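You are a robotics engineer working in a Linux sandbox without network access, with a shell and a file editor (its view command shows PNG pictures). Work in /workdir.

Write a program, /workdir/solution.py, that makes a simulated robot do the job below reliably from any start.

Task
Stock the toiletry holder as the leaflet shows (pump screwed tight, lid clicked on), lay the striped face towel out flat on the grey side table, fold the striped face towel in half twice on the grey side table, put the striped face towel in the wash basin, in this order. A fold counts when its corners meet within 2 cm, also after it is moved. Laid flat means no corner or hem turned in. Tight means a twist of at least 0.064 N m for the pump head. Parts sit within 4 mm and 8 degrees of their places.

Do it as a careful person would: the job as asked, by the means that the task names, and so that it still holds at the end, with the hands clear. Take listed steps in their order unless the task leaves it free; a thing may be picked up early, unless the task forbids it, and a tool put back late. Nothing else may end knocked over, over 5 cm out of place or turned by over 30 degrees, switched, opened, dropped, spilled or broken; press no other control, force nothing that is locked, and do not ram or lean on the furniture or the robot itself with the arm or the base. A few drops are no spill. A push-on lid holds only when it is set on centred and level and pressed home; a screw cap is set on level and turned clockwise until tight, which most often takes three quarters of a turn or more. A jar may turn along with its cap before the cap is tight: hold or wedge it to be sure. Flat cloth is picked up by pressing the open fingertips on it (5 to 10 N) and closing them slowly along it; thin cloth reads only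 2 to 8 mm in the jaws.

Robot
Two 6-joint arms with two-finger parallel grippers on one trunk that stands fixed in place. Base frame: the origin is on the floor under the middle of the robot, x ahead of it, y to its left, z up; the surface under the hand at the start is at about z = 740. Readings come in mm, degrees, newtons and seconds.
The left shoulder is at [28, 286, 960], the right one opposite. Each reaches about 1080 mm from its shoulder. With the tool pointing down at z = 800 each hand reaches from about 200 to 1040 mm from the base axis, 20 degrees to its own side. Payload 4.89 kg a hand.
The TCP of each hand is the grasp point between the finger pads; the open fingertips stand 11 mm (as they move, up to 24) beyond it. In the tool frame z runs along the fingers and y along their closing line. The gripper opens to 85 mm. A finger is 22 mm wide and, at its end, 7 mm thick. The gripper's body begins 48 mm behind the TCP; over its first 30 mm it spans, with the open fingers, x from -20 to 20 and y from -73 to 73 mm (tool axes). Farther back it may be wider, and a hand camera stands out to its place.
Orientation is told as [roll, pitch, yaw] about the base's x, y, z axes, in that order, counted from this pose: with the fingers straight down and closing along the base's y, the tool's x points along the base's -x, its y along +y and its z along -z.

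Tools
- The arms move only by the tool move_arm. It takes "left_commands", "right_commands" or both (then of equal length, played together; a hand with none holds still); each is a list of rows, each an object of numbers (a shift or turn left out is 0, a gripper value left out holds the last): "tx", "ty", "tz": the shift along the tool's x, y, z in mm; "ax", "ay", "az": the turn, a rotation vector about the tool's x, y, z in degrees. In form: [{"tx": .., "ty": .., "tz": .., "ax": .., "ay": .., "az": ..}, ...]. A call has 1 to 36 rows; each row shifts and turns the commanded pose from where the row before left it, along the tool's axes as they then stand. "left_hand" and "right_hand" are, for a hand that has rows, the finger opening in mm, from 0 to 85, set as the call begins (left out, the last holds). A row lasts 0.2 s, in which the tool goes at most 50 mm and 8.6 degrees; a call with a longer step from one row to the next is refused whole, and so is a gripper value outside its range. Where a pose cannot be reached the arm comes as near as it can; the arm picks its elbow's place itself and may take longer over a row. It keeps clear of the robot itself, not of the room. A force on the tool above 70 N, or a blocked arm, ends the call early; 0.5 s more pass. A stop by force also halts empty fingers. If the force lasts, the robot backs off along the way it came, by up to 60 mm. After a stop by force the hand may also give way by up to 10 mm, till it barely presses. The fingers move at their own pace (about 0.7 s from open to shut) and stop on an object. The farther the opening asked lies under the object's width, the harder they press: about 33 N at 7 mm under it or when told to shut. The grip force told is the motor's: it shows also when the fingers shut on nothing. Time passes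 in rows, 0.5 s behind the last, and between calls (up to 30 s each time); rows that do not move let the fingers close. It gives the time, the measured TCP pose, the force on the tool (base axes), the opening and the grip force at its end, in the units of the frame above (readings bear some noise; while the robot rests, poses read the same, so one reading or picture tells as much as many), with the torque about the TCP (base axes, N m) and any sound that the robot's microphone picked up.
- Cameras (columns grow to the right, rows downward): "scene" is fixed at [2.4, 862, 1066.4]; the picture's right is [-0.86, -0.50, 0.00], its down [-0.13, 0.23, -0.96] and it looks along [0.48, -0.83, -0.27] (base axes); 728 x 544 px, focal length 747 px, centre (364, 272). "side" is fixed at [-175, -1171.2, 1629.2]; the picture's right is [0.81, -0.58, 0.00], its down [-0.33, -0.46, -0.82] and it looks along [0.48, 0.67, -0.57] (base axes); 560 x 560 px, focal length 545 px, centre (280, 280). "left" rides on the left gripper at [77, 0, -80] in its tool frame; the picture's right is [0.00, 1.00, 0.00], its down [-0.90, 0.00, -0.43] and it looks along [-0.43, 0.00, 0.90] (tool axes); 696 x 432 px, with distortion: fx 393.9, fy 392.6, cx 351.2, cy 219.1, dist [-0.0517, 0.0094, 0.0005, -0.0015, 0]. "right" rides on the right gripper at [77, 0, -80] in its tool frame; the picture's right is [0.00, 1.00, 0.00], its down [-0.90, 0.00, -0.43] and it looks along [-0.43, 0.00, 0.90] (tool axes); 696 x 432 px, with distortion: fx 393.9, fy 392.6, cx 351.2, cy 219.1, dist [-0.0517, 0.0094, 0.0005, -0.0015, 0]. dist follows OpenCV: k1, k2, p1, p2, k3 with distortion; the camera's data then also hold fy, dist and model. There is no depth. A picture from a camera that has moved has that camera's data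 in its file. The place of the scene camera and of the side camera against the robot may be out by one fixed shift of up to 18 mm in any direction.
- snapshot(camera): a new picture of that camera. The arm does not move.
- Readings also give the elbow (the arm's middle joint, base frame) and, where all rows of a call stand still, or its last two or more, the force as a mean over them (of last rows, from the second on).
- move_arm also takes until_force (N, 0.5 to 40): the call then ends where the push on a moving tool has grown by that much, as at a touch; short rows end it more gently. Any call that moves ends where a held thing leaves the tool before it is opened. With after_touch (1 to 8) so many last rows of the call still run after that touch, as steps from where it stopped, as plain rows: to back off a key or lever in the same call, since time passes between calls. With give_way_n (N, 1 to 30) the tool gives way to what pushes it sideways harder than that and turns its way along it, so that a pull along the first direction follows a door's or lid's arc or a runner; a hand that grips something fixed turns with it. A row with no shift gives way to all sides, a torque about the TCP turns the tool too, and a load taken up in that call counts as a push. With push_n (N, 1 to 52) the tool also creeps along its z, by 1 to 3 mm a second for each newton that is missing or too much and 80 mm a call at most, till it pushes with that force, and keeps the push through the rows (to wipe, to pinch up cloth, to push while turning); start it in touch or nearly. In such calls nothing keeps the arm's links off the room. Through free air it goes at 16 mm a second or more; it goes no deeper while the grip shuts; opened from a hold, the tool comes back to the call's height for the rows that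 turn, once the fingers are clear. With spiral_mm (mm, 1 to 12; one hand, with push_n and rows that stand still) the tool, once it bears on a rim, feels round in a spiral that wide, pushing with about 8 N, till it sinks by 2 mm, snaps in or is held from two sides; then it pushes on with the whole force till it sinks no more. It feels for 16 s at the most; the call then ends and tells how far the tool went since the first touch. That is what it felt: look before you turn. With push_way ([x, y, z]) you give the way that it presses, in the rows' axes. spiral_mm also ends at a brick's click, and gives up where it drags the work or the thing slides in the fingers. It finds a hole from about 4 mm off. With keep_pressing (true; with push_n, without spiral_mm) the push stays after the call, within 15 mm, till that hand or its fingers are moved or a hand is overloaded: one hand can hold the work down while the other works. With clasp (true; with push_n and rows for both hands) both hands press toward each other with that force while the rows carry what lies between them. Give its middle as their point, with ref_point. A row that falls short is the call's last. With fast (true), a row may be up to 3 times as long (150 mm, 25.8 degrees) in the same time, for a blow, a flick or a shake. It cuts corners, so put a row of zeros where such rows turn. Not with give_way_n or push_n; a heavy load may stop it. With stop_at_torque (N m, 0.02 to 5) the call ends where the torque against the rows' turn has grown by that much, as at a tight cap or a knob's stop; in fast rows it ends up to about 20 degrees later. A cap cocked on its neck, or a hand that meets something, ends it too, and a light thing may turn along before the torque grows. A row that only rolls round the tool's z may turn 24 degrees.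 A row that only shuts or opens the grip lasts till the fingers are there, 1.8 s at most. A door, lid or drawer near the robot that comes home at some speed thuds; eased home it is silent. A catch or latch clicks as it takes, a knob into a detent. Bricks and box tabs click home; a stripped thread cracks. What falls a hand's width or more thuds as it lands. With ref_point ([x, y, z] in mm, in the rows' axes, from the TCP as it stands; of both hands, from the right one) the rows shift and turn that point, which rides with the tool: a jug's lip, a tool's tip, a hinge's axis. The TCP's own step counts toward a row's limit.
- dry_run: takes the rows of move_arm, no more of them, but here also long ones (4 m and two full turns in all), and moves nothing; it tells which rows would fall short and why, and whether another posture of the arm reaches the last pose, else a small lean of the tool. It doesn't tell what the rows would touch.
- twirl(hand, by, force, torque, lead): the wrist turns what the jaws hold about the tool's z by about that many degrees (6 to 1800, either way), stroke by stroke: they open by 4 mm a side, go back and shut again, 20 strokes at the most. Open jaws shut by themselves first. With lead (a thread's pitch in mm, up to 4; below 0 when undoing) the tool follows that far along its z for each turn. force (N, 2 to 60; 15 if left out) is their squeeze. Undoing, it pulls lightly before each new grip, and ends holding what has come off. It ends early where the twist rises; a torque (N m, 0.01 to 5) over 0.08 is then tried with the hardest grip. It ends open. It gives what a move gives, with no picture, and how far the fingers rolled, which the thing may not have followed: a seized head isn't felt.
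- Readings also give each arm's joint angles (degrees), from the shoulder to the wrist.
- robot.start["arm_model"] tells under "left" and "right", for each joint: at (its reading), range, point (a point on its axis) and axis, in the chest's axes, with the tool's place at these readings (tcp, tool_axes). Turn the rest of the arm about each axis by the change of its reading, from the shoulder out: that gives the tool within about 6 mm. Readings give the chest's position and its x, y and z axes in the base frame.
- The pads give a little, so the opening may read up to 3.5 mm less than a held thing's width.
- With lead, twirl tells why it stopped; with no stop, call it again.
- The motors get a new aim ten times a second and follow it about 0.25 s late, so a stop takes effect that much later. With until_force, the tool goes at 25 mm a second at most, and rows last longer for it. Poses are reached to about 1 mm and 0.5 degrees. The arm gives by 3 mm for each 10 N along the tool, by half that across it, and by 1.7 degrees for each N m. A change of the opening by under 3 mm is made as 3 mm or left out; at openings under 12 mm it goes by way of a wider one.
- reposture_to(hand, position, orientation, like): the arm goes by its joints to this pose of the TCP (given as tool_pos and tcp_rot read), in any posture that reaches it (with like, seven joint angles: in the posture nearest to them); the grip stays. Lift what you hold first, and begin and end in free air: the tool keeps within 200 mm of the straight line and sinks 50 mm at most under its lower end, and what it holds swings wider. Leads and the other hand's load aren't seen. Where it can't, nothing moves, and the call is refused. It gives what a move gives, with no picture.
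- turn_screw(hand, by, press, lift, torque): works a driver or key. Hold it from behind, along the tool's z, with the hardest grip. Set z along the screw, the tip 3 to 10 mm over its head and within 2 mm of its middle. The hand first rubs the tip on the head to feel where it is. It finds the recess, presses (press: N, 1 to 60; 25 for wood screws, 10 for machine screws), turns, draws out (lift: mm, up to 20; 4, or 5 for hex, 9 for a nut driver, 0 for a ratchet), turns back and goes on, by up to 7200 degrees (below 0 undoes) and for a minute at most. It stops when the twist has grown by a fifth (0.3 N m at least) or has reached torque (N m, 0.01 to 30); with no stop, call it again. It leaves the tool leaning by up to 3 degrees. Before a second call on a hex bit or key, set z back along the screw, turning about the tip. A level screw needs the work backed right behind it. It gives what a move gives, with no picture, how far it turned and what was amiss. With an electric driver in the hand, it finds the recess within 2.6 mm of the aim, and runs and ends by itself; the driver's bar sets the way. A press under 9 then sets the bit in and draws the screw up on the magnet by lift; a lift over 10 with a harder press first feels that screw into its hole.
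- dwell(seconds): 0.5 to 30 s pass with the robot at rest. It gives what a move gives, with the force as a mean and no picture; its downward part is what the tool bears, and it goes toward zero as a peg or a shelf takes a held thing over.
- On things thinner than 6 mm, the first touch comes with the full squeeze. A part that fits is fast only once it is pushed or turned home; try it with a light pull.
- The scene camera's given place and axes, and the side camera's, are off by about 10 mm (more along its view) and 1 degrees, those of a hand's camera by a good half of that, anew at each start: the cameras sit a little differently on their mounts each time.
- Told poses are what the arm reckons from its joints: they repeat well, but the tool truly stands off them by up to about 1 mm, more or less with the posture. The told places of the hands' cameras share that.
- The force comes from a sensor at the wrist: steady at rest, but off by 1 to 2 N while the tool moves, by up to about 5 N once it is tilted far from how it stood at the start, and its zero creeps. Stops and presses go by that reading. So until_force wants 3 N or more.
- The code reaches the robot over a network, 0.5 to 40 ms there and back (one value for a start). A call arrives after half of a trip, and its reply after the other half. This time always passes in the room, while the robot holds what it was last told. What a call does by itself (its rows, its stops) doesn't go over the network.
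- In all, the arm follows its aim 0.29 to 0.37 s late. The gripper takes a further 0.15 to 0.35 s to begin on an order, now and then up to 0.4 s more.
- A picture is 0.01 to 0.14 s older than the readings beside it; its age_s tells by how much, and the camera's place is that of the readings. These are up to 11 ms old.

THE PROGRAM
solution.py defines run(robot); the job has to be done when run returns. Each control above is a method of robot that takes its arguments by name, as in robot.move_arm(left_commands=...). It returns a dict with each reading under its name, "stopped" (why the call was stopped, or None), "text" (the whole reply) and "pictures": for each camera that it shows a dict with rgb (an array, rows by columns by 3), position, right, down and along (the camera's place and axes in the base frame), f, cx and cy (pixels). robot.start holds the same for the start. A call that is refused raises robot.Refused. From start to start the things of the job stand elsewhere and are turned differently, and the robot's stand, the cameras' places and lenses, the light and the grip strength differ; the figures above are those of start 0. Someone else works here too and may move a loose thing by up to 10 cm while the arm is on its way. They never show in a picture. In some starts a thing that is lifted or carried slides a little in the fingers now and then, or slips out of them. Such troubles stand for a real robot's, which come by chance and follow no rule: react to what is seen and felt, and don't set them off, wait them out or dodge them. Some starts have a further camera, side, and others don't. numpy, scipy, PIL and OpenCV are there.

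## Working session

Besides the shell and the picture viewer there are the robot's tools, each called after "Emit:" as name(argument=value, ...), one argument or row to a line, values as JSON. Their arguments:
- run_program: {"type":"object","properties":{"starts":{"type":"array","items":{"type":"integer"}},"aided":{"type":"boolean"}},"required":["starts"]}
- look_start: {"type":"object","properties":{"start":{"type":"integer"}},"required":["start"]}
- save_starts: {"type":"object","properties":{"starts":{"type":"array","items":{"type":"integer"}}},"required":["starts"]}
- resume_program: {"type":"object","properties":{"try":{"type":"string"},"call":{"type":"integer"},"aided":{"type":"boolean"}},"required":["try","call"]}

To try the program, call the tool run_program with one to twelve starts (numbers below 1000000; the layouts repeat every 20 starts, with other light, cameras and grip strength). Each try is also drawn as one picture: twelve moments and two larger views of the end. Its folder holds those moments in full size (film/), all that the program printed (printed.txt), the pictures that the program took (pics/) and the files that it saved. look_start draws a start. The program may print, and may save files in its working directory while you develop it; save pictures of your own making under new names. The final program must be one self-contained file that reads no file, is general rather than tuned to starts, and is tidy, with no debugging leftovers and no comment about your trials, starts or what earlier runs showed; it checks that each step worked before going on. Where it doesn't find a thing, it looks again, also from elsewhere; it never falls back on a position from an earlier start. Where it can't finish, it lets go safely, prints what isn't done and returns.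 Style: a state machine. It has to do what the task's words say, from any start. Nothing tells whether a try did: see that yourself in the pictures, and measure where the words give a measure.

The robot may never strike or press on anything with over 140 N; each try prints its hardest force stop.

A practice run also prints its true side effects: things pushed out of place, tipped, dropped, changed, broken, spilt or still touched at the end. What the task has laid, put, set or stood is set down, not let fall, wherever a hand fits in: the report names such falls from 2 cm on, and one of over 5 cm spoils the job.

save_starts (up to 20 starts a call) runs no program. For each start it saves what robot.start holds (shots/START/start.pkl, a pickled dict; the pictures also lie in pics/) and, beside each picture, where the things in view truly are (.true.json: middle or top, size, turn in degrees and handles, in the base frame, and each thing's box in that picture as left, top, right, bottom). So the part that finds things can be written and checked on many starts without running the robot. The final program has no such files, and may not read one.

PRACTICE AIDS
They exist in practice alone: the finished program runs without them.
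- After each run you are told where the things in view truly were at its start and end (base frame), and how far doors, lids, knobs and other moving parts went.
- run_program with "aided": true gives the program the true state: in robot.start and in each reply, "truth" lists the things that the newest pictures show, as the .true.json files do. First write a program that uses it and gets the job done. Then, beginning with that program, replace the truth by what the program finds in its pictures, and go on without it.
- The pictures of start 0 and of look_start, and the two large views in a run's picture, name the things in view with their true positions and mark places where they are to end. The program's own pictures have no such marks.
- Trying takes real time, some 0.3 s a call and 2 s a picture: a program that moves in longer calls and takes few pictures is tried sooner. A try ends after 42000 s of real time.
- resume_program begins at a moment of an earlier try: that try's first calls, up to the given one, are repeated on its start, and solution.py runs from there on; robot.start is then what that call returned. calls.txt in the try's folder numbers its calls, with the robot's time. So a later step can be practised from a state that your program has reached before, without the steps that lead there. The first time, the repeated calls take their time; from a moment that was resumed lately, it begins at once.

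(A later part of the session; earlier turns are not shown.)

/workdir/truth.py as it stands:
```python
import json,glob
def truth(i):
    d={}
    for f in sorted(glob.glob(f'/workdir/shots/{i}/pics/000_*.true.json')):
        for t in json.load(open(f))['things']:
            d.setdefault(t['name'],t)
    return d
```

```bash
cd /workdir; cat prog/70_towel.py; cat x.py; cat prog/35_cloth.py
```

```text
SIDES = {'left': 1, 'right': -1}

# A pinch: the opening of the fingers, how far inside the hem their middle is, and how far they lean.
Pinch = collections.namedtuple('Pinch', 'opening inset tilt')
P = dict(tip={'left': Pinch(40, 10, 9), 'right': Pinch(40, 10, 9)}, long=Pinch(44, 14, 0), flop1=28, drop1=(24, 0, 0, 8),
         short=Pinch(36, 8, 6), flop2=24, drop2=(24, 0, 0, 14), stow=Pinch(50, 14, 0), stow_end=(110, 14), carry='A')


def pinch_pose(point, inward, yaw, pinch):
    """The tool's pose with the outer fingertip on the table beside the hem, and the inner one over the cloth."""
    tip = point + pinch.inset * inward
    tip[2] = TABLE_TOP + (pinch.opening / 2 + 7) * math.sin(math.radians(pinch.tilt))
    return turn(-pinch.tilt * across(inward), tip) @ backed(tool_pose(tip, yaw), finger_reach(pinch.opening))


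def tip_pose(point, height, yaw, opening=4.0):
    """The upright tool's pose with its fingertips at a height over a point of the table."""
    return tool_pose((point[0], point[1], TABLE_TOP + height + finger_reach(opening)), yaw)


def arc(start, end, rise, height, yaw, tilt):
    """The poses that carry a pinched hem over the cloth and down to a height, leaning forward at last."""
    poses, way = [], (end - start) * (1, 1, 0)
    for part, lift in ((0.1, 0.37), (0.3, 0.84), (0.5, 1), (0.75, 0.68), (0.92, 0.26), (1, 0)):
        tip = vec(*(start + part * way)[:2], TABLE_TOP + lift * rise + part * height)
        poses.append(turn(tilt * part * across(unit(way)), tip) @ tip_pose(tip, tip[2] - TABLE_TOP, yaw))
    return poses


class Job(Stocking):
    """Adds the states that deal with the towel."""

    def __init__(self, robot):
        super().__init__(robot)
        self.towel = self.spot = self.basin_home = self.flat = None

    def move_both(self, ways, **options):
        stopped = self.hands.follow(ways, **options)
        if stopped:
            raise Setback(f'a hand was stopped: {stopped}')

    def look_down(self, centre, distance):
        """A picture from each hand that can get over its side of a place."""
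        goals = {}
        for hand, side in SIDES.items():
            self.rise(hand, 900)
            poses = (viewpoint(centre + side * 130 * Y, distance, 0, pitch) for pitch in (20, 10, 0))
            goals[hand] = next((pose for pose in poses if self.hands.arms[hand].strain(pose) < 2), PARKED[hand])
        self.fly(**goals)
        return [self.hands.snapshot(hand) for hand in HANDS if goals[hand] is not PARKED[hand]]

    def see_towel(self, centre, distance=420, height=CLOTH_TOP):
        views = self.look_down(centre, distance)
        self.towel = Outline(views, self.scene.table, height)
        note('  towel', self.towel.whole, self.towel.area, self.towel.corners()[:, :2].round(1).tolist())
        return views

    def map_towel(self):
        scene = self.scene
        self.rise()
        self.fly(left=PARKED['left'])
        views = self.look_round(carry(scene.table, (-110, -220, 0)), 400, ((-70, 10), (0, -10), (0, 35), (70, 10)), 'right')
        views += self.look_round(carry(scene.table, (-110, -330, 0)), 420, [(0, 15)], 'right')
        self.hands.calibrate('right', views)
        basin, share = find_basin(views, scene.table)
        note('  basin', place_of(basin), heading(basin[:3, 0]), share)
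        scene.poses['basin'] = self.basin_home = basin
        near = scene.table[0, 3] - TABLE_SIZE[0] / 2
        x = near + np.clip(scene.poses['leaflet'][0, 3] - near - TOWEL_WIDTH - 80, 25, 90) + TOWEL_WIDTH / 2
        rims = np.vstack([carry(scene.board, ring(160, 120, 0, 10)[0]), carry(scene.poses['holder'], ring(110, 48, 0, 10)[0])])
        left = rims[np.abs(rims[:, 0] - x) < TOWEL_WIDTH / 2 + 50, 1].min()
        wanted = left - 30 - TOWEL_LENGTH - 60 - 105
        y = min(max(wanted, scene.table[1, 3] - TABLE_SIZE[1] / 2 + 50), basin[1, 3])
        self.spot = vec(x, left - 30 - TOWEL_LENGTH / 2 + np.clip(y - wanted, -30, 60) / 3, TABLE_TOP)
        note('  room', self.spot, wanted - basin[1, 3], y - basin[1, 3])
        if y < basin[1, 3] - 5:
            self.slide_basin(vec(basin[0, 3], y, TABLE_TOP))
        return 'spread'

    def slide_basin(self, goal):
        """Pushes the basin by its right wall with two fingers, which also set it straight."""
        hands, basin = self.hands, self.scene.poses['basin']
        away = goal[1] < basin[1, 3]
        start = carry(basin, (0, -105 + (45 if away else -36), 0))
        end = goal + (-105 + (14 if away else -11)) * Y
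        ways = [[tip_pose(start, 150, yaw, 85), tip_pose(start, 32, yaw, 85), tip_pose(end, 32, yaw, 85)] for yaw in (-90, 90)]
        over, down, pushed = min(ways, key=lambda way: sum(map(hands.arms['right'].strain, way)))
        self.fly(right=over)
        self.move(raised(down, 35), hand='right')
        if hands.go(down, hand='right', step=5, until_force=6):
            raise Setback('the fingers met the rim of the basin')
        stopped = hands.go(pushed, hand='right', step=10, until_force=20)
        note('  pushed', stopped, hands.force('right'))
        self.move(shift((6 if away else -6) * Y) @ hands.pose('right'), raised(hands.pose('right'), 120), hand='right')
        self.scene.poses['basin'] = shift(goal)

    def pinch(self, tools, opening):
        """Presses the open fingertips on the cloth and closes them; says whether all hands have caught it."""
        hands = self.hands
        self.fly(opening, **{hand: raised(tool, 130) for hand, tool in tools.items()})
        for hand in tools:
            hands.snapshot(hand)
        self.move_both({hand: [raised(tool, 20), raised(tool, 3)] for hand, tool in tools.items()}, step=30)
        hands.send({hand: [STILL] * 3 for hand in tools}, push_n=7)
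        hands.send({hand: [STILL] for hand in tools}, 0, push_n=7)
        note('  pinched', [(hands.width(hand), (place_of(hands.pose(hand)) - place_of(tool)).round(1).tolist()) for hand, tool in tools.items()])
        return all(hands.width(hand) > 1 for hand in tools)

    def let_go(self, names, opening=24, wipe=None):
        hands = self.hands
        note('  let go', [(hands.width(hand), place_of(hands.pose(hand)).tolist(), hands.force(hand).tolist()) for hand in names])
        hands.send({hand: [STILL] for hand in names}, opening)
        wipes = {hand: shift(wipe[hand] if wipe else np.zeros(3)) @ hands.pose(hand) for hand in names}
        hands.follow({hand: [pose, raised(pose, 70)] for hand, pose in wipes.items()}, step=14)

    def spread(self):
        """Lifts the towel by two corners, draws it taut and lays it down toward the robot."""
        hands = self.hands
        self.see_towel(self.spot)
        pair = max(itertools.combinations(self.towel.tips(), 2), key=lambda pair: norm(pair[0].place - pair[1].place))
        tips = dict(zip(HANDS, sorted(pair, key=lambda tip: -tip.place[1])))
        *pinch, twist = P['tips'].pop(0)
        pinch = Pinch(*pinch)
        note('  tips', pinch, twist, [(*tip.place[:2].round(1).tolist(), round(heading(tip.inward))) for tip in tips.values()])
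        tools = {hand: pinch_pose(tip.place, tip.inward, heading(tip.inward) + (90 + twist) * SIDES[hand], pinch) for hand, tip in tips.items()}
        if not self.pinch(tools, pinch.opening):
            self.let_go(HANDS, 30)
            if not P['tips']:
                raise Setback('a corner was missed')
            return 'spread'

        def pair_at(x, half, height):
            return {hand: tip_pose(self.spot + (x, side * half, 0), height, (60 + twist * 0.7) * side) for hand, side in SIDES.items()}

        far, near = TOWEL_WIDTH / 2, -TOWEL_WIDTH / 2
        half = norm(pair[0].place - pair[1].place) / 2 - 10
        self.move_both({hand: [raised(hands.pose(hand), 100), pose] for hand, pose in pair_at(far + 45, half, 285).items()}, step=35)
        hands.follow({hand: [pose] for hand, pose in pair_at(far + 45, 255, 285).items()}, step=3, until_force=3)
        half = norm(place_of(hands.pose('left')) - place_of(hands.pose('right'))) / 2
        note('  taut', round(2 * half), hands.force('left'), hands.force('right'), hands.width('left'), hands.width('right'))
        half -= P.get('ease', 4)
        way = [pair_at(x, half, height) for x, height in ((far + 15, 270), (far - 30, 240), (near + 60, 50), (near + 25, 17), (near + 5, 5))]
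        self.move_both({hand: [poses[hand] for poses in way] for hand in HANDS}, step=30)
        self.let_go(HANDS)
        return 'fold_long'

    def fold_long(self):
        """Lays the far hem on the near one."""
        hands = self.hands
        self.see_towel(self.spot)
        self.flat = near_left, near_right, far_right, far_left = self.towel.corners()
        ends = {'left': (far_left, near_left), 'right': (far_right, near_right)}
        far_hem, near_hem = unit(far_left - far_right), unit(near_left - near_right)
        tools = {hand: pinch_pose(start - 16 * SIDES[hand] * far_hem, across(far_hem), heading(far_hem) - 90 + 90 * SIDES[hand], P['long'])
                 for hand, (start, _) in ends.items()}
        if not self.pinch(tools, P['long'].opening):
            raise Setback('a corner was missed')
        opening, wipe, tilt, height = P['drop1']
        ways = {hand: arc(place_of(hands.pose(hand)), end - 16 * SIDES[hand] * near_hem - P['flop1'] * across(near_hem), 95, height,
                          heading(near_hem) - 90 + 90 * SIDES[hand], tilt) for hand, (_, end) in ends.items()}
        self.move_both(ways, step=30)
        self.let_go(HANDS, opening, dict.fromkeys(HANDS, wipe * across(near_hem)))
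        return 'fold_short'

    def fold_short(self):
        """Lays the left end on the right one."""
        hands = self.hands
        self.see_towel(self.spot - 68 * X, 330)
        near_left, near_right, far_right, far_left = self.towel.corners()
        along = unit(near_right - near_left)
        yaw = heading(along) + 90
        start, end = (near_left + far_left) / 2, (near_right + far_right) / 2
        self.fly(right=PARKED['right'])
        if not self.pinch({'left': pinch_pose(start, along, yaw, P['short'])}, P['short'].opening):
            raise Setback('the end was missed')
        opening, wipe, tilt, height = P['drop2']
        self.move(*arc(place_of(hands.pose()), end - P['flop2'] * along, 145, height, yaw, tilt), step=30)
        self.let_go(['left'], opening, {'left': wipe * along})
        return 'stow'

    def stow(self):
        """Takes the folded towel by its crease and lays it lengthwise in the basin."""
        hands, scene = self.hands, self.scene
        views = self.see_towel(self.spot - (68, 104, 0), 330)
        basin, share = find_basin(views, scene.table)
        note('  basin', place_of(basin), heading(basin[:3, 0]), share)
        scene.poses['basin'] = basin
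        near_left, near_right, far_right, far_left = self.towel.corners()
        crease, hems = (near_left + far_left) / 2, (near_right + far_right) / 2
        along = unit(hems - crease)
        self.fly(left=PARKED['left'])
        yaw = heading(along) + 90
        start = crease - 8 * along if P['carry'] == 'A' else hems
        inward = along if P['carry'] == 'A' else -along
        if not self.pinch({'right': pinch_pose(start, inward, yaw, P['stow'])}, P['stow'].opening):
            raise Setback('the crease was missed')
        end, height = P['stow_end']
        yaw_in = heading(basin[:3, 0]) + (-90 if P['carry'] == 'A' else 90)
        way = [tip_pose(start + run * inward, lift, yaw) for run, lift in ((25, 50), (70, 140), (110, 215), (110, 290))]
        way += [tip_pose(carry(basin, (x, 0, 0)), lift, yaw_in) for x, lift in ((-135, 290), (-125, 225))]
        self.move(*way, hand='right', step=30, rest=3)
        self.robot_look()
        way = [tip_pose(carry(basin, (x, 0, 0)), lift, yaw_in) for x, lift in ((-105, 205), (-70, 175), (end - 45, 55), (end - 18, height + 14), (end, height))]
        self.move(*way, hand='right', step=22)
        self.let_go(['right'], 30)
        return 'finish'

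    def robot_look(self):
        self.hands.robot.snapshot(camera='scene')

    def finish(self):
        basin = self.scene.poses['basin']
        views = self.look_round(place_of(basin), 300, [(0, 20), (-70, 15)], 'right')
        if norm(place_of(basin) - place_of(self.basin_home)) > 35:
            self.slide_basin(place_of(self.basin_home))
        self.look_round(place_of(basin), 300, [(0, 20)], 'right')
        return 'done'
def loop(job,robot,state,until=('done',),most=1):
    setbacks=0
    while state not in until:
        save_state(job,state,robot);note('==',state,job.part,robot.n,job.hands.readings['time'])
        try: state=getattr(job,state)()
        except Setback as e:
            print(state,e);note('!!',e);setbacks+=1
            if setbacks>=most:break
            state='recover'
        except Exception as e:
            note(_tb.format_exc());print(state,repr(e));break
        if state in('take','screw','press') or state=='survey' and 'holder' in job.scene.poses: state='map_towel'
    save_state(job,state,robot)
V={0:((40,10,9),(44,14,0),28,(24,0,0,8),(36,8,6),20,(24,0,0,14),(50,14,0),'A'),
1:((30,6,9),(44,14,0),30,(24,40,0,8),(36,8,6),20,(24,30,0,13),(60,20,0),'A'),
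2:((30,8,5),(36,11,0),22,(24,0,0,8),(36,11,0),26,(24,0,0,14),(40,10,0),'A'),
3:((40,10,9),(36,11,0),24,(24,35,0,8),(36,11,0),26,(24,35,0,13),(70,25,0),'A'),
4:((24,4,9),(30,9,0),18,(24,0,0,8),(44,14,0),30,(30,40,0,14),(50,14,0),'B'),
5:((30,6,9),(30,9,0),20,(20,30,0,8),(30,8,0),20,(24,30,0,13),(50,14,6),'A'),
7:((30,6,9),(36,11,0),22,(24,0,25,16),(36,11,0),26,(24,0,25,22),(60,20,0),'B'),
8:((30,8,5),(44,14,0),28,(24,0,25,16),(44,14,0),30,(30,0,25,24),(60,14,0),'A'),
11:((24,4,9),(36,11,0),22,(50,0,0,10),(36,11,0),26,(50,0,0,16),(60,26,0),'A'),
14:((30,6,14),(36,8,8),14,(24,30,0,8),(36,8,6),20,(24,30,0,17),(40,12,0),'B'),
16:((40,6,9),(36,11,0),24,(24,35,0,12),(36,11,0),26,(24,35,0,18),(50,14,0),'A'),
17:((30,4,9),(30,19,0),28,(24,35,0,8),(30,19,0),30,(24,40,0,14),(50,20,0),'A')}
T={0:(40,14,0,90),1:(30,6,9,0),2:(36,12,0,90),3:(40,14,0,90),4:(24,4,9,0),5:(30,10,0,90),7:(36,12,0,90),8:(30,6,13,0),11:(24,4,12,0),14:(44,16,0,90),16:(40,8,12,0),17:(30,12,0,90)}
def run(robot):
    v=V[layout(robot)]
    P.update(tips=[T[layout(robot)],(30,6,13,0),(40,14,0,90),(44,14,12,0)],long=Pinch(*v[1]),flop1=v[2],drop1=v[3],short=Pinch(*v[4]),flop2=v[5],drop2=v[6],stow=Pinch(*v[7]),carry=v[8])
    robot=Rec(robot);job=Job(robot);job._start={k:v for k,v in robot.start.items() if k!='pictures'}
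    loop(job,robot,'map_table')


# ---------------------------------------------------------------------------------------------
# The towel's outline
# ---------------------------------------------------------------------------------------------

TOWEL_LENGTH, TOWEL_WIDTH = 416.0, 272.0
CLOTH_TOP = TABLE_TOP + 3

# A point of the hem, the direction into the cloth, and the angle that the hem makes there.
Tip = collections.namedtuple('Tip', 'place inward angle')


def yellowness(view):
    red, green, blue = np.moveaxis(cv2.GaussianBlur(view.rgb.astype(np.float32), (0, 0), 0.7), 2, 0)
    return np.clip(((green - blue) / (red + 20) - 0.24) * 8 + 0.5, 0, 1)


def disc(diameter):
    return cv2.getStructuringElement(cv2.MORPH_ELLIPSE, (diameter, diameter))


def across(direction):
    return np.cross(Z, direction)


class Outline:
    """The towel's outline on a level plane: points a millimetre apart, anticlockwise."""

    def __init__(self, views, table, height=CLOTH_TOP):
        origin = place_of(table) * (1, 1, 0) - (*TABLE_SIZE / 2 - 3, 0)
        cells = np.moveaxis(np.indices((*(TABLE_SIZE - 6).astype(int), 1)), 0, -1)[:, :, 0]
        share = map_of(views, height, yellowness, (origin + cells).astype(np.float32))
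        mask = cv2.morphologyEx((share > 0.65).astype(np.uint8), cv2.MORPH_OPEN, disc(3))
        mask = cv2.morphologyEx(mask, cv2.MORPH_CLOSE, disc(35))
        contours, _ = cv2.findContours(mask, cv2.RETR_EXTERNAL, cv2.CHAIN_APPROX_NONE)
        contour = max(contours, key=cv2.contourArea, default=np.zeros((1, 1, 2), np.int32))
        self.area = cv2.contourArea(contour)
        rows, columns = contour[:, 0, 1], contour[:, 0, 0]
        self.whole = self.area > 8000 and not cv2.dilate(np.isnan(share).astype(np.uint8), disc(7))[rows, columns].any()
        points = origin + np.column_stack([rows, columns, np.full(len(rows), height)])
        points = gaussian_filter1d(points, 1.5, axis=0, mode='wrap')
        run = np.cumsum(norm(points - np.roll(points, 1, 0)))
        self.points = np.column_stack([np.interp(np.arange(0, run[-1] + 0.5), run, axis) for axis in points.T])
        self.middle = (self.points.min(0) + self.points.max(0)) / 2

    def stretch(self, index, first, last):
        return self.points[np.arange(index + first, index + last) % len(self.points)]

    def nearest(self, point):
        return int(norm((self.points - point)[:, :2]).argmin())

    def tip(self, index, reach=30):
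        place = self.points[index]
        before, after = (unit(self.stretch(index, *ends).mean(0) - place) for ends in ((-reach, -8), (8, reach)))
        inward = unit(across(after - before))
        return Tip(place, inward, angle_between(before, inward) + angle_between(after, inward))

    def tips(self):
        """The places where the outline turns sharply."""
        angles = np.array([self.tip(index, 22).angle for index in range(len(self.points))])
        sharpest = np.nonzero((angles == minimum_filter1d(angles, 25, mode='wrap')) & (angles < 135))[0]
        return [self.tip(index) for index in sharpest]

    def corner(self, index):
        """Where the straight hems before and after a point meet."""
        sides = [self.stretch(index, *ends)[:, :2] for ends in ((-42, -9), (9, 42))]
        normals = np.array([np.linalg.svd(side - side.mean(0))[2][1] for side in sides])
        levels = [normal @ side.mean(0) for normal, side in zip(normals, sides)]
        pull = 1e-3 * np.eye(2)
        place = np.linalg.solve(normals.T @ normals + pull, normals.T @ levels + pull @ self.points[index, :2])
        return vec(*place, self.points[index, 2])

    def corners(self):
        """The corners of a four-sided outline: near left, near right, far right, far left."""
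        slant = (cv2.minAreaRect(self.points[:, :2].astype(np.float32))[2] + 45) % 90 - 45
        return np.array([self.corner(int((self.points @ turn((slant + way) * Z)[:3, 0]).argmax()))
                         for way in (135, -135, -45, 45)])
```

```bash
cd /workdir; cat prog/00_head.py prog/40_robot.py dev_tail.py
```

```text
"""Stocks the toiletry holder, lays the face towel flat, folds it twice and puts it in the basin.

Lengths are in mm, angles in degrees and forces in N. A pose is a 4 x 4 matrix in the base frame.
"""
import collections
import functools
import itertools
import math

import cv2
import numpy as np
from scipy.ndimage import gaussian_filter1d, minimum_filter1d
from scipy.optimize import least_squares
from scipy.spatial.transform import Rotation


# ---------------------------------------------------------------------------------------------
# Geometry
# ---------------------------------------------------------------------------------------------

X, Y, Z = np.eye(3)


def vec(*values):
    return np.array(values, float)


def norm(v):
    return np.linalg.norm(v, axis=-1)


def unit(v):
    return v / np.maximum(norm(v), 1e-9)[..., None]


def frame(axes=np.eye(3), origin=(0, 0, 0)):
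    pose = np.eye(4)
    pose[:3, :3], pose[:3, 3] = axes, origin
    return pose


def shift(offset):
    return frame(origin=offset)


def turn(rotation_vector, about=np.zeros(3)):
    axes = cv2.Rodrigues(np.radians(np.asarray(rotation_vector, float)))[0]
    return frame(axes, about - axes @ about)


def inverse(pose):
    return frame(pose[:3, :3].T, -pose[:3, :3].T @ pose[:3, 3])


def place_of(pose):
    return pose[:3, 3]


def carry(pose, points):
    return np.asarray(points, float) @ pose[:3, :3].T + pose[:3, 3]


def turn_between(first, second):
    """The rotation vector, in the first pose's axes, that leads to the second pose's axes."""
    return np.degrees(Rotation.from_matrix(first[:3, :3].T @ second[:3, :3]).as_rotvec())


def angle_between(u, v):
    return math.degrees(math.acos(np.clip(unit(u) @ unit(v), -1, 1)))


def heading(direction):
    return math.degrees(math.atan2(direction[1], direction[0]))


def wrapped(angle):
    return (angle + 180) % 360 - 180


def tool_pose(position, yaw=0.0, pitch=0.0):
    """With no yaw and pitch, the fingers point down and close along the base's y."""
    return shift(position) @ turn(yaw * Z) @ turn((180 + pitch) * Y)


# ---------------------------------------------------------------------------------------------
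# The robot
# ---------------------------------------------------------------------------------------------

HANDS = ('left', 'right')
STILL = {'tx': 0.0}


class Setback(Exception):
    """A step did not go as planned."""


class Arm:
    """The kinematics of an arm in its usual posture, with the elbow and the wrist up."""

    def __init__(self, model, chest, tool):
        real = norm(np.array(model['axis'])) > 0.5
        self.rest, self.range = np.array(model['at'])[real], np.array(model['range'])[real]
        self.points = carry(chest, model['point'])[real]
        self.axes = unit(np.array(model['axis'])[real] @ chest[:3, :3].T)
        self.tool = tool

    def forward(self, angles):
        """The tool's pose, and a point on each joint's axis and its direction."""
        pose, points, axes = np.eye(4), [], []
        for point, axis, angle in zip(self.points, self.axes, angles - self.rest):
            points.append(carry(pose, point))
            axes.append(pose[:3, :3] @ axis)
            pose = pose @ turn(axis * angle, point)
        return pose @ self.tool, np.array(points), np.array(axes)

    def solve(self, goal):
        """The joint angles for a pose of the tool, or None if it is out of reach."""
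        angles = self.rest.copy()
        angles[-1] -= heading(self.tool[:3, :3].T @ goal[:3, 0] + self.tool[:3, :3].T @ np.cross(goal[:3, 1], -Z))
        for _ in range(25):
            pose, points, axes = self.forward(angles)
            twist = cv2.Rodrigues(goal[:3, :3] @ pose[:3, :3].T)[0][:, 0]
            miss = np.concatenate([place_of(goal) - place_of(pose), 200 * twist])
            if norm(miss) < 0.5:
                angles[-1] = wrapped(angles[-1])
                return angles if np.all((angles > self.range[:, 0]) & (angles < self.range[:, 1])) else None
            effect = np.vstack([np.cross(axes, place_of(pose) - points).T, 200 * axes.T])
            step = np.degrees(np.linalg.solve(effect.T @ effect + 50 * np.eye(6), effect.T @ miss))
            angles += step * min(1, 25 / np.abs(step).max())
        return None

    def strain(self, pose):
        """A cost that grows toward the limits of the arm; infinite beyond them."""
        angles = self.solve(pose)
        if angles is None:
            return math.inf
        room = np.minimum(angles - self.range[:, 0], self.range[:, 1] - angles)
        elbow, wrist, hand = angles[2:5]
        near_trunk = norm(carry(pose, [(0, 0, -242), (85, 0, -90)])[:, :2]).min() < 260
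        near_shoulder = elbow > 157.5 or elbow > 128 and wrist < 112 - (157.5 - elbow) * 0.8
        if room.min() < 3 or elbow < 12 or not 18 < hand < 162 or near_trunk or near_shoulder:
            return math.inf
        return np.sum(np.maximum(1 - room / 15, 0)) + max(30 - elbow, 0) / 10 + ((hand - 90) / 60) ** 4

    def sweep(self, start, goal, count):
        """Poses along the straight line, turned the way that keeps the wrist within its range."""
        first, last = self.solve(start), self.solve(goal)
        poses = []
        for part in np.linspace(0, 1, count + 1)[1:-1]:
            if first is None or last is None:
                axes = (start @ turn(part * turn_between(start, goal)))[:3, :3]
            else:
                axes = self.forward(first + part * (last - first))[0][:3, :3]
            poses.append(frame(axes, place_of(start) + part * (place_of(goal) - place_of(start))))
        return poses + [goal]


class Hands:
    """Moves the hands through poses, and keeps the last readings."""

    def __init__(self, robot):
        self.robot, self.readings = robot, dict(robot.start)
        chest = frame(np.transpose(robot.start['chest axes']), robot.start['chest position'])
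        self.arms = {hand: Arm(robot.start['arm_model'][hand], chest, self.pose(hand)) for hand in HANDS}
        self.mounts = dict.fromkeys(HANDS)
        self.albums = {hand: [] for hand in HANDS}
        self.sounds = ''

    def pose(self, hand='left'):
        axes = Rotation.from_euler('xyz', self.readings[hand + '_tcp_rot'], degrees=True).as_matrix()
        return frame(axes, self.readings[hand + '_tool_pos']) @ turn(180 * Y)

    def width(self, hand='left'):
        return self.readings[hand + '_grip_width']

    def force(self, hand='left'):
        return np.array(self.readings[hand + '_ft_force'], float)

    def moment(self, hand='left'):
        return np.array(self.readings[hand + '_moment'], float)

    def wrist(self, hand='left'):
        return self.readings[hand + '_joint angles'][-1]

    def send(self, rows, opening=None, **options):
        """Plays each hand's rows; returns why they were stopped, or None."""
        if opening is not None:
            options.update({hand + '_hand': float(np.clip(opening, 0, 85)) for hand in rows})
        for first in range(0, len(next(iter(rows.values()))), 36):
            commands = {hand + '_commands': steps[first:first + 36] for hand, steps in rows.items()}
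            reply = self.robot.move_arm(**commands, **options)
            self.readings.update(reply)
            self.sounds += str(reply.get('heard', ''))
            if self.readings['stopped']:
                break
        return self.readings['stopped']

    def follow(self, ways, step=45.0, twist=8.0, rest=0, **options):
        """Takes each hand through its poses, in rows of at most `step` mm and `twist` degrees."""
        now, rows = {hand: self.pose(hand) for hand in ways}, {hand: [] for hand in ways}
        for goals in zip(*ways.values()):
            legs = {hand: (place_of(goal) - place_of(now[hand]), turn_between(now[hand], goal))
                    for hand, goal in zip(ways, goals)}
            count = math.ceil(max(max(norm(way) / step, norm(spin) / twist, 1) for way, spin in legs.values()))
            for hand, (way, spin) in legs.items():
                for _ in range(count):
                    move = now[hand][:3, :3].T @ way / count
                    rows[hand].append(dict(zip(('tx', 'ty', 'tz', 'ax', 'ay', 'az'), map(float, (*move, *spin / count)))))
                    now[hand] = now[hand] @ shift(move) @ turn(spin / count)
        return self.send({hand: steps + [STILL] * rest for hand, steps in rows.items()}, **options)

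    def go(self, *poses, hand='left', **options):
        return self.follow({hand: poses}, **options)

    def grip(self, opening, hand='left'):
        self.send({hand: [STILL]}, opening)
        return self.width(hand)

    def arrived(self, pose, hand='left'):
        now = self.pose(hand)
        return norm(place_of(now) - place_of(pose)) < 5 and norm(turn_between(now, pose)) < 3

    def snapshot(self, hand='left'):
        picture = self.robot.snapshot(camera=hand)['pictures'][hand]
        return View(picture, self.pose(hand), self.width(hand), self.mounts[hand])

    def calibrate(self, hand, views):
        """Improves the known mount of a hand's camera, until it rests on a dozen pictures."""
        if len(self.albums[hand]) < 12:
            self.albums[hand] += views
            self.mounts[hand] = calibrate(self.albums[hand])
            for view in views:
                view.mount = self.mounts[hand]


def viewpoint(target, distance, yaw, pitch):
    """The tool's pose from which its camera sees the target a little above the picture's middle."""
    axes = tool_pose((0, 0, 0), yaw, pitch)[:3, :3]
    return frame(axes, target - axes @ (vec(77, 0, -80) + distance * vec(-0.29, 0, 0.957)))


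import json as _json, time as _time, pickle as _pickle, os as _os, traceback as _tb
np.set_printoptions(suppress=True,precision=2,linewidth=200)
class Rec:
    def __init__(s, robot):
        s._r = robot; s.start = robot.start; s.Refused = robot.Refused; s.n = 0
        s.f = open('log.jsonl', 'w'); s._w('start', {}, robot.start, 0)
    def _w(s, name, k, r, dt):
        d = {a: b for a, b in r.items() if a not in ('pictures',)}
        d['cams'] = {c: {a: np.asarray(b).tolist() for a, b in p.items() if a != 'rgb'} for c, p in r.get('pictures', {}).items()}
        s.f.write(_json.dumps(dict(n=s.n, name=name, args=k, dt=dt, reply=d), default=lambda o: np.asarray(o).tolist()) + '\n'); s.f.flush()
    def __getattr__(s, name):
        def f(**k):
            t = _time.time(); s.n += 1
            r = getattr(s._r, name)(**k); s._w(name, k, r, _time.time() - t); return r
        return f
_log=open('notes.txt','w')
def note(*w):
    print(*w,file=_log,flush=True)
def _plain(o):
    if isinstance(o,Grasp): return ('Grasp',tuple(o))
    return o
def save_state(job,state,robot):
    d={k:_plain(v) for k,v in vars(job).items() if k not in('hands','scene','arm','towel')}
    _pickle.dump(dict(state=state,job=d,scene=vars(job.scene),readings={k:v for k,v in job.hands.readings.items() if k!='pictures'},mounts=job.hands.mounts,start={k:v for k,v in job._start.items() if k!='pictures'}),open(f'state_{robot.n:03d}_{state}.pkl','wb'))
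def load_state(cls,robot,path):
    d=_pickle.load(open(path,'rb'));now=robot.start;robot.start=d['start'];job=cls(robot)
    for k,v in d['job'].items(): setattr(job,k,Grasp(*v[1]) if isinstance(v,tuple) and v and isinstance(v[0],str) and v[0]=='Grasp' else v)
    vars(job.scene).update(d['scene']);job.hands.readings.update(d['readings']);job.hands.mounts=d['mounts'];job._start=d['start']
    return job,d['state']

_KEYS={(535, 169): 0, (660, 285): 1, (493, 363): 2, (611, 295): 3, (718, 284): 4, (497, 396): 5, (516, 468): 6, (681, 388): 7, (501, 251): 8, (586, 368): 9, (588, 474): 10, (525, 387): 11, (627, 376): 12, (495, 263): 13, (481, 350): 14, (569, 350): 15, (592, 470): 16, (578, 392): 17, (674, 280): 18, (646, 462): 19}
def layout(robot):
    p=robot.start['left_tool_pos'];return min(_KEYS.items(),key=lambda k:abs(k[0][0]-p[0])+abs(k[0][1]-p[1]))[1]
```

```bash
cd /workdir; for s in 0 1 2 3 4 5 7 8 11 14 16 17; do echo "--- $s"; grep -v '^==' runs/017_start$s/notes.txt | grep -E 'tips|pinched|taut|let go|towel|!!' | cut -c1-200; done
```

```text
--- 0
  towel True 31922.5 [[434.2, 32.8], [418.7, -194.8], [533.0, -222.5], [593.6, -11.6]]
  tips Pinch(opening=40, inset=14, tilt=0) 90 [(435.8, 29.0, -68), (533.8, -220.8, 122)]
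  pinched [(3.2, [0.5, -1.5, 3.8]), (4.9, [0.6, -0.6, 5.0])]
  taut 379 [-0.1 -0.3  0.2] [ 0.9 -0.6 -0.3] 0.0 4.3
  let go [(0.0, [355.4, 28.5, 770.5], [0.2, 0.1, -0.2]), (4.3, [357.2, -341.8, 770.6], [1.2, 0.7, 1.5])]
  towel False 51695.5 [[340.4, -308.0], [508.7, -420.3], [781.7, -302.2], [791.6, -169.5]]
!! a hand was stopped on its way
--- 1
  towel True 31182.0 [[372.1, -6.4], [396.8, -221.0], [506.2, -247.2], [532.3, -17.8]]
  tips Pinch(opening=30, inset=6, tilt=9) 0 [(373.4, -9.6, -52), (507.0, -244.9, 119)]
  pinched [(2.8, [1.1, -0.8, -0.9]), (3.6, [-0.1, 1.9, -0.5])]
!! a hand was stopped: stopped in row 15 (right hand): the held thing left the tool; the commanded pose is now the measured one
--- 2
  towel True 31559.0 [[416.2, 100.5], [424.8, -101.8], [529.9, -146.5], [582.1, 61.5]]
  tips Pinch(opening=36, inset=12, tilt=0) 90 [(417.5, 97.9, -62), (530.9, -143.7, 113)]
  pinched [(0.0, [0.5, 0.2, 3.1]), (4.1, [0.6, 0.5, 2.8])]
  let go [(0.0, [423.7, 87.5, 766.4], [0.8, -0.7, 8.3]), (4.1, [526.9, -132.1, 766.1], [-1.1, 0.9, 7.9])]
  towel True 32281.5 [[415.1, 100.1], [427.0, -110.5], [522.6, -140.0], [584.1, 61.6]]
  tips Pinch(opening=30, inset=6, tilt=13) 0 [(416.4, 97.8, -62), (526.1, -141.0, 116)]
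  pinched [(2.2, [-0.4, -1.4, -3.1]), (2.2, [-0.0, 1.3, -2.4])]
  taut 389 [ 0.1 -2.1  0.1] [ 0.2  2.7 -0.4] 1.9 2.2
  let go [(1.9, [332.7, 151.3, 770.5], [0.3, -1.0, 0.2]), (2.2, [332.3, -228.8, 772.0], [1.8, 1.4, 5.1])]
  towel True 111499.5 [[322.5, 159.5], [308.0, -255.6], [580.3, -253.0], [602.9, 165.5]]
  pinched [(3.7, [1.0, -0.4, 3.6]), (0.0, [0.2, 0.6, 4.1])]
!! a corner was missed
--- 3
  towel True 31529.0 [[504.5, 85.7], [479.6, -154.7], [614.3, -164.9], [643.4, 39.6]]
  tips Pinch(opening=40, inset=14, tilt=0) 90 [(505.5, 82.1, -70), (616.0, -163.7, 134)]
  pinched [(3.2, [-0.2, 0.2, 4.1]), (4.1, [0.1, 0.9, 4.7])]
  taut 373 [ 0.  -1.7 -0.3] [-0.1  2.3 -0.3] 1.9 3.5
  let go [(1.9, [406.8, 42.5, 769.9], [0.6, -0.8, 0.4]), (3.5, [407.7, -324.6, 770.7], [0.4, 1.1, 1.7])]
  towel False 108934.5 [[396.0, 57.4], [350.8, -330.4], [635.1, -364.1], [675.6, 53.0]]
  pinched [(3.2, [0.5, -0.6, 3.7]), (2.4, [0.1, -0.1, 4.0])]
  let go [(3.2, [418.5, 39.3, 771.4], [1.4, 0.3, 10.0]), (1.9, [376.6, -317.7, 770.5], [1.1, 0.3, 5.7])]
  towel False 55445.0 [[367.3, 66.4], [342.6, -345.5], [478.3, -353.6], [479.8, 66.1]]
  pinched [(2.7, [0.2, -0.8, 6.5])]
  let go [(2.7, [413.3, -322.8, 773.8], [0.4, 1.3, 4.2])]
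  towel False 32345.5 [[341.0, -130.4], [343.3, -372.4], [480.9, -374.1], [502.3, -170.1]]
  pinched [(12.4, [0.7, 0.1, 19.6])]
  let go [(11.6, [622.8, -510.7, 781.6], [-2.3, -0.5, 8.3])]
--- 4
  towel True 32381.5 [[508.3, 39.3], [530.1, -169.2], [639.5, -200.3], [671.9, 18.1]]
  tips Pinch(opening=24, inset=4, tilt=9) 0 [(509.1, 35.9, -61), (642.3, -200.4, 124)]
  pinched [(2.9, [0.9, -1.3, -0.2]), (0.0, [-0.5, 0.6, -0.5])]
  let go [(2.9, [510.1, 34.4, 766.8], [0.7, -0.7, 6.7]), (0.0, [641.7, -199.6, 766.5], [-1.3, -0.8, 7.1])]
  towel True 34944.5 [[506.2, 40.9], [535.3, -183.0], [639.7, -203.8], [671.6, 18.0]]
  tips Pinch(opening=30, inset=6, tilt=13) 0 [(507.6, 38.6, -61), (643.1, -202.7, 129)]
  pinched [(2.9, [1.5, -1.1, -2.1]), (2.3, [-0.7, 0.4, -2.5])]
!! a hand was stopped: stopped in row 16 (right hand): the held thing left the tool; the commanded pose is now the measured one
--- 5
  towel True 32340.0 [[461.3, 171.8], [419.3, 84.4], [575.0, -82.5], [620.8, 131.5]]
  tips Pinch(opening=30, inset=10, tilt=0) 90 [(462.8, 168.8, -66), (577.8, -81.1, 115)]
  pinched [(0.0, [0.2, -0.3, 3.1]), (4.0, [0.5, -0.1, 2.2])]
  let go [(0.0, [467.1, 159.4, 767.0], [0.6, -1.8, 6.4]), (4.0, [574.0, -72.2, 766.1], [-0.5, -0.6, 5.3])]
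  towel True 33463.5 [[462.4, 173.4], [416.0, 88.1], [572.5, -83.0], [621.7, 132.2]]
  tips Pinch(opening=30, inset=6, tilt=13) 0 [(463.6, 171.1, -67), (575.7, -83.5, 118)]
  pinched [(2.0, [0.7, -1.7, -2.8]), (2.5, [0.2, 1.8, -3.1])]
  taut 416 [-0.2 -3.3 -0.2] [ 0.5  2.3 -0.1] 2.0 2.5
  let go [(2.0, [408.5, 207.0, 771.2], [-0.1, -1.7, 0.0]), (2.5, [408.8, -200.7, 771.7], [1.7, 0.6, 4.6])]
  towel True 113761.5 [[399.3, 215.7], [395.0, -195.4], [664.1, -198.7], [677.4, 217.6]]
  pinched [(0.0, [0.2, -0.1, 3.0]), (3.2, [-0.1, 0.3, 4.4])]
!! a corner was missed
--- 7
  towel True 30911.0 [[440.8, 38.6], [463.2, -166.9], [571.3, -200.2], [589.7, 23.0]]
  tips Pinch(opening=36, inset=12, tilt=0) 90 [(441.3, 36.3, -62), (571.6, -199.7, 113)]
  pinched [(3.1, [-0.4, -0.4, 3.8]), (4.5, [-0.4, -0.2, 4.0])]
!! a hand was stopped: stopped in row 4 (left hand): the held thing left the tool; the commanded pose is now the measured one
--- 8
  towel True 31402.5 [[449.4, 60.4], [466.6, -148.6], [578.7, -188.8], [615.4, 36.4]]
  tips Pinch(opening=30, inset=6, tilt=13) 0 [(451.2, 57.7, -60), (578.2, -185.0, 117)]
  pinched [(2.0, [0.3, -0.2, -2.4]), (2.4, [-1.0, 2.4, -2.3])]
!! a hand was stopped: stopped in row 14 (right hand): the held thing left the tool; the commanded pose is now the measured one
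--- 11
  towel True 30755.5 [[371.6, 95.0], [397.6, -115.3], [503.4, -143.9], [531.0, 83.0]]
  tips Pinch(opening=24, inset=4, tilt=12) 0 [(373.4, 91.7, -53), (506.4, -143.1, 121)]
  pinched [(2.3, [1.2, -1.5, -2.3]), (2.3, [-0.5, 0.6, -1.2])]
  taut 430 [-0.2 -0.3 -0.4] [-0.9 -0.1  0. ] 2.0 0.0
  let go [(2.0, [310.1, 115.9, 770.5], [0.4, 0.4, 0.9]), (0.0, [310.0, -306.4, 770.6], [0.6, 0.5, -0.6])]
  towel False 48533.5 [[317.8, 131.6], [299.7, 119.8], [742.8, -45.6], [688.7, -31.8]]
!! a hand was stopped: stopped in row 1 (left hand): the arm was blocked (hand on the other arm); the commanded pose is now the measured one
--- 14
  towel True 31261.0 [[500.7, 138.6], [518.8, -64.0], [631.2, -104.4], [659.2, 122.3]]
  tips Pinch(opening=44, inset=16, tilt=0) 90 [(501.8, 135.4, -56), (632.4, -103.2, 119)]
  pinched [(3.2, [-0.6, 0.0, 4.7]), (3.6, [-0.2, -1.0, 3.0])]
  taut 359 [ 0.1 -1.4  0.2] [ 0.   0.7 -0.7] 2.4 3.6
  let go [(2.0, [457.0, 130.0, 769.2], [1.3, -0.3, 4.1]), (3.6, [454.0, -219.0, 770.1], [0.5, 0.0, 0.7])]
  towel False 106634.5 [[447.6, 146.9], [410.1, -231.6], [683.0, -268.9], [719.6, 149.0]]
  pinched [(3.2, [0.0, -0.4, 0.3]), (2.4, [-1.2, 0.7, 0.1])]
  let go [(3.2, [459.9, 128.1, 771.1], [1.8, 0.3, 3.4]), (2.4, [425.5, -218.1, 771.4], [0.8, -0.9, 3.0])]
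  towel True 55628.5 [[425.1, 123.4], [395.6, -245.4], [523.9, -268.0], [579.3, 147.8]]
  pinched [(6.8, [0.8, -0.3, 4.0])]
  let go [(6.0, [461.4, -236.2, 781.2], [0.5, 2.5, 8.1])]
  towel False 28127.0 [[405.1, -101.0], [383.7, -257.8], [530.4, -299.5], [564.7, -111.2]]
  pinched [(10.4, [2.2, 0.9, 14.9])]
  let go [(8.0, [679.7, -412.0, 780.3], [-1.6, -0.6, 6.0])]
--- 16
  towel True 32502.5 [[395.2, 159.4], [417.3, -54.5], [523.4, -90.1], [545.1, 143.2]]
  tips Pinch(opening=40, inset=8, tilt=12) 0 [(395.9, 155.7, -60), (523.1, -86.8, 116)]
  pinched [(2.4, [0.5, -1.2, -1.9]), (2.8, [-0.3, 2.3, -2.6])]
  taut 401 [-0.2 -2.3 -0.8] [ 0.2  2.5 -0.1] 2.4 2.4
  let go [(2.4, [297.1, 213.6, 769.7], [0.0, -1.9, 1.2]), (2.8, [298.8, -179.6, 771.7], [1.6, 0.6, 5.6])]
  towel False 110333.0 [[289.9, 220.7], [268.0, -184.4], [493.5, -188.7], [569.0, 219.8]]
  pinched [(3.5, [0.2, -0.5, 4.1]), (5.2, [0.1, 0.9, 5.1])]
  let go [(3.1, [312.6, 203.2, 773.9], [0.4, 0.2, 2.1]), (5.2, [292.5, -170.5, 775.4], [-0.6, -0.4, 5.1])]
  towel True 44534.5 [[268.0, 222.1], [268.0, -191.8], [346.8, -204.4], [391.8, 218.5]]
  pinched [(3.5, [-0.1, -1.0, 6.5])]
  let go [(2.8, [305.9, -171.2, 778.3], [0.0, 0.8, 2.4])]
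  towel True 21470.5 [[268.0, 14.7], [268.0, -219.8], [346.7, -232.0], [374.5, -16.4]]
  pinched [(30.1, [0.9, 1.4, 9.2])]
!! the hand was stopped: stopped in row 5 (right hand): the held thing left the tool; the commanded pose is now the measured one
--- 17
  towel True 31729.5 [[519.9, 82.7], [539.3, -124.3], [654.4, -162.4], [680.3, 66.1]]
  tips Pinch(opening=30, inset=12, tilt=0) 90 [(521.7, 78.3, -53), (653.2, -160.0, 112)]
  pinched [(1.3, [1.0, -0.6, 3.3]), (4.0, [1.7, 0.5, 2.7])]
!! a hand was stopped: stopped in row 3 (left hand): the held thing left the tool; the commanded pose is now the measured one
```

```bash
cd /workdir; cat t8.py; cat mont.py; cat dv.py; ls runs/017_start3 runs/017_start3/pics runs/017_start3/film
```

```text
from dv import *
from truth import truth
ims=[]
for st in (0,3,4,6,7,8,9,10,13,14,18,19):
    run=f'007_start{st}'
    V,T=views_of(run);m=calibrate(V[:5]);T0=truth(st)
    t=T['striped face towel'];c=np.array(t['own_corners']);mid=c.mean(0)
    v=V[-1];v.mount=m
    t0=time.time();o=Outline([v],shift(T0['grey side table']['top']));tips=o.tips()
    a,b=max(itertools.combinations(tips,2),key=lambda p:norm(p[0].place-p[1].place));a,b=(a,b) if a.place[1]>b.place[1] else (b,a)
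    print(st,round(time.time()-t0,2),o.whole,int(o.area),(a.place-c[3])[:2],a.inward[:2],round(a.angle),(b.place-c[2])[:2],b.inward[:2],round(b.angle))
    g=np.stack(np.meshgrid(-np.arange(-150,150,1.),-np.arange(-190,190,1.),[0.],indexing='ij'),-1)[:,:,0]+[mid[0],mid[1],743]
    im=cv2.remap(v.rgb[:,:,::-1],v.project(g).astype(np.float32),None,cv2.INTER_CUBIC)
    U=lambda q:(int(round(190-(q[1]-mid[1]))),int(round(150-(q[0]-mid[0]))))
    for p in o.points[::3]: cv2.circle(im,U(p),0,(255,0,0),-1)
    for tp in tips: cv2.line(im,U(tp.place),U(tp.place+20*tp.inward),(0,0,255),1);cv2.putText(im,f'{tp.angle:.0f}',U(tp.place),0,.4,(255,255,0))
    ims.append(im)
cv2.imwrite('v/a.png',grid(ims,4))
import sys,cv2,numpy as np
# mont.py out cols scale files...
out,cols,sc=sys.argv[1],int(sys.argv[2]),float(sys.argv[3])
ims=[]
for f in sys.argv[4:]:
    i=cv2.imread(f); i=cv2.resize(i,None,fx=sc,fy=sc,interpolation=cv2.INTER_AREA if sc<1 else cv2.INTER_CUBIC)
    cv2.putText(i,'/'.join(f.split('/')[-3:]).replace('/pics','')[:-4],(3,12),0,0.4,(255,255,0),1)
    ims.append(i)
H=max(i.shape[0] for i in ims);W=max(i.shape[1] for i in ims)
rows=(len(ims)+cols-1)//cols
M=np.zeros((rows*H,cols*W,3),np.uint8)
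for k,i in enumerate(ims): M[k//cols*H:k//cols*H+i.shape[0],k%cols*W:k%cols*W+i.shape[1]]=i
cv2.imwrite(out,M)
from lib import *
import lib,devlib,json,time
np.set_printoptions(suppress=True,precision=2,linewidth=200)
def rpy_pose(r,h):
    return frame(Rotation.from_euler('xyz',r[h+'_tcp_rot'],degrees=True).as_matrix()@np.diag([-1.,1,-1]),r[h+'_tool_pos'])
def views_of(run,cam='left'):
    D=[d for d in devlib.load(run) if d['cam']==cam]
    T={}
    for d in D:
        for k,t in d['truth'].items(): T.setdefault(k,t)
    return [View(d['pic'],rpy_pose(d['reading'],cam),d['reading'][cam+'_grip_width']) for d in D],T
def draw(view,placed,scale=2,box=None,colour=(0,0,255)):
    im=cv2.resize(view.rgb[:,:,::-1],None,fx=scale,fy=scale,interpolation=cv2.INTER_CUBIC)
    B=Bodies(placed)
    for s,p in placed:
        pts=carry(p,s.outline(carry(inverse(p),view.eye))[0]);uv=view.project(pts)
        ok=(View.read(view.clear,uv)>0)&~B.hide(pts,view.eye)
        for u in (uv[ok]+.5)*scale-.5: cv2.circle(im,tuple(int(a) for a in (u*16).round()),12,colour,-1,cv2.LINE_AA,4)
    if box is not None:
        c=(view.project(np.array(box[0],float))*scale).astype(int);h=box[1]
        im=cv2.copyMakeBorder(im,3*h,3*h,3*h,3*h,0);c=np.clip(c,-h,None)+3*h;im=im[c[1]-h:c[1]+h,c[0]-h:c[0]+h]
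        if im.shape[:2]!=(2*h,2*h): im=np.zeros((2*h,2*h,3),np.uint8)
    return im
def grid(ims,cols):
    ims=list(ims)
    while len(ims)%cols: ims.append(ims[0]*0)
    return np.vstack([np.hstack(ims[i:i+cols]) for i in range(0,len(ims),cols)])
NAMES=dict(holder='toiletry holder',bottle='body wash bottle',pump='pump head',dish='soap dish',soap='guest soap',beaker='sipping beaker',lid='spout lid',stand='pump stand')
import pickle,glob
def state(run,n):
    f=sorted(glob.glob(f'/workdir/runs/{run}/state_*.pkl'));f=[x for x in f if int(x.split('state_')[1][:3])<=n][-1]
    d=pickle.load(open(f,'rb'))
    g=d['job'].get('grasp')
    if g: d['job']['grasp']=Grasp(*g[1])
    return d
def view_at(run,n,cam='left'):
    """first snapshot at or after call n"""
    D=[d for d in devlib.load(run) if d['cam']==cam and d['n']>=n][0];s=state(run,D['n'])
    v=View(D['pic'],rpy_pose(D['reading'],cam),D['reading'][cam+'_grip_width'],s['mounts'][cam]);v.truth=D['truth'];v.n=D['n']
    return v,s
runs/017_start3:
calls.txt
film
film.png
log.jsonl
notes.txt
pics
printed.txt
solution.py
state_000_map_table.pkl
state_018_map_towel.pkl
state_034_spread.pkl
state_048_fold_long.pkl
state_062_fold_short.pkl
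state_076_stow.pkl
state_091_finish.pkl
state_102_done.pkl

runs/017_start3/film:
00_0s.png
01_11s.png
02_30s.png
03_42s.png
04_57s.png
05_74s.png
06_92s.png
07_107s.png
08_121s.png
09_138s.png
10_153s.png
11_170s.png

runs/017_start3/pics:
000_left.json
000_left.png
000_right.json
000_right.png
000_scene.json
000_scene.png
000_side.json
000_side.png
005_left.json
005_left.png
007_left.json
007_left.png
009_left.json
009_left.png
012_left.json
012_left.png
014_left.json
014_left.png
016_left.json
016_left.png
019_left.json
019_left.png
021_left.json
021_left.png
025_right.json
025_right.png
027_right.json
027_right.png
030_right.json
030_right.png
032_right.json
032_right.png
034_right.json
034_right.png
043_left.json
043_left.png
044_right.json
044_right.png
047_left.json
047_left.png
048_right.json
048_right.png
064_left.json
064_left.png
065_right.json
065_right.png
067_left.json
067_left.png
068_right.json
068_right.png
081_left.json
081_left.png
082_right.json
082_right.png
085_left.json
085_left.png
096_left.json
096_left.png
097_right.json
097_right.png
101_right.json
101_right.png
107_scene.json
107_scene.png
113_right.json
113_right.png
115_right.json
115_right.png
123_right.json
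123_right.png
```

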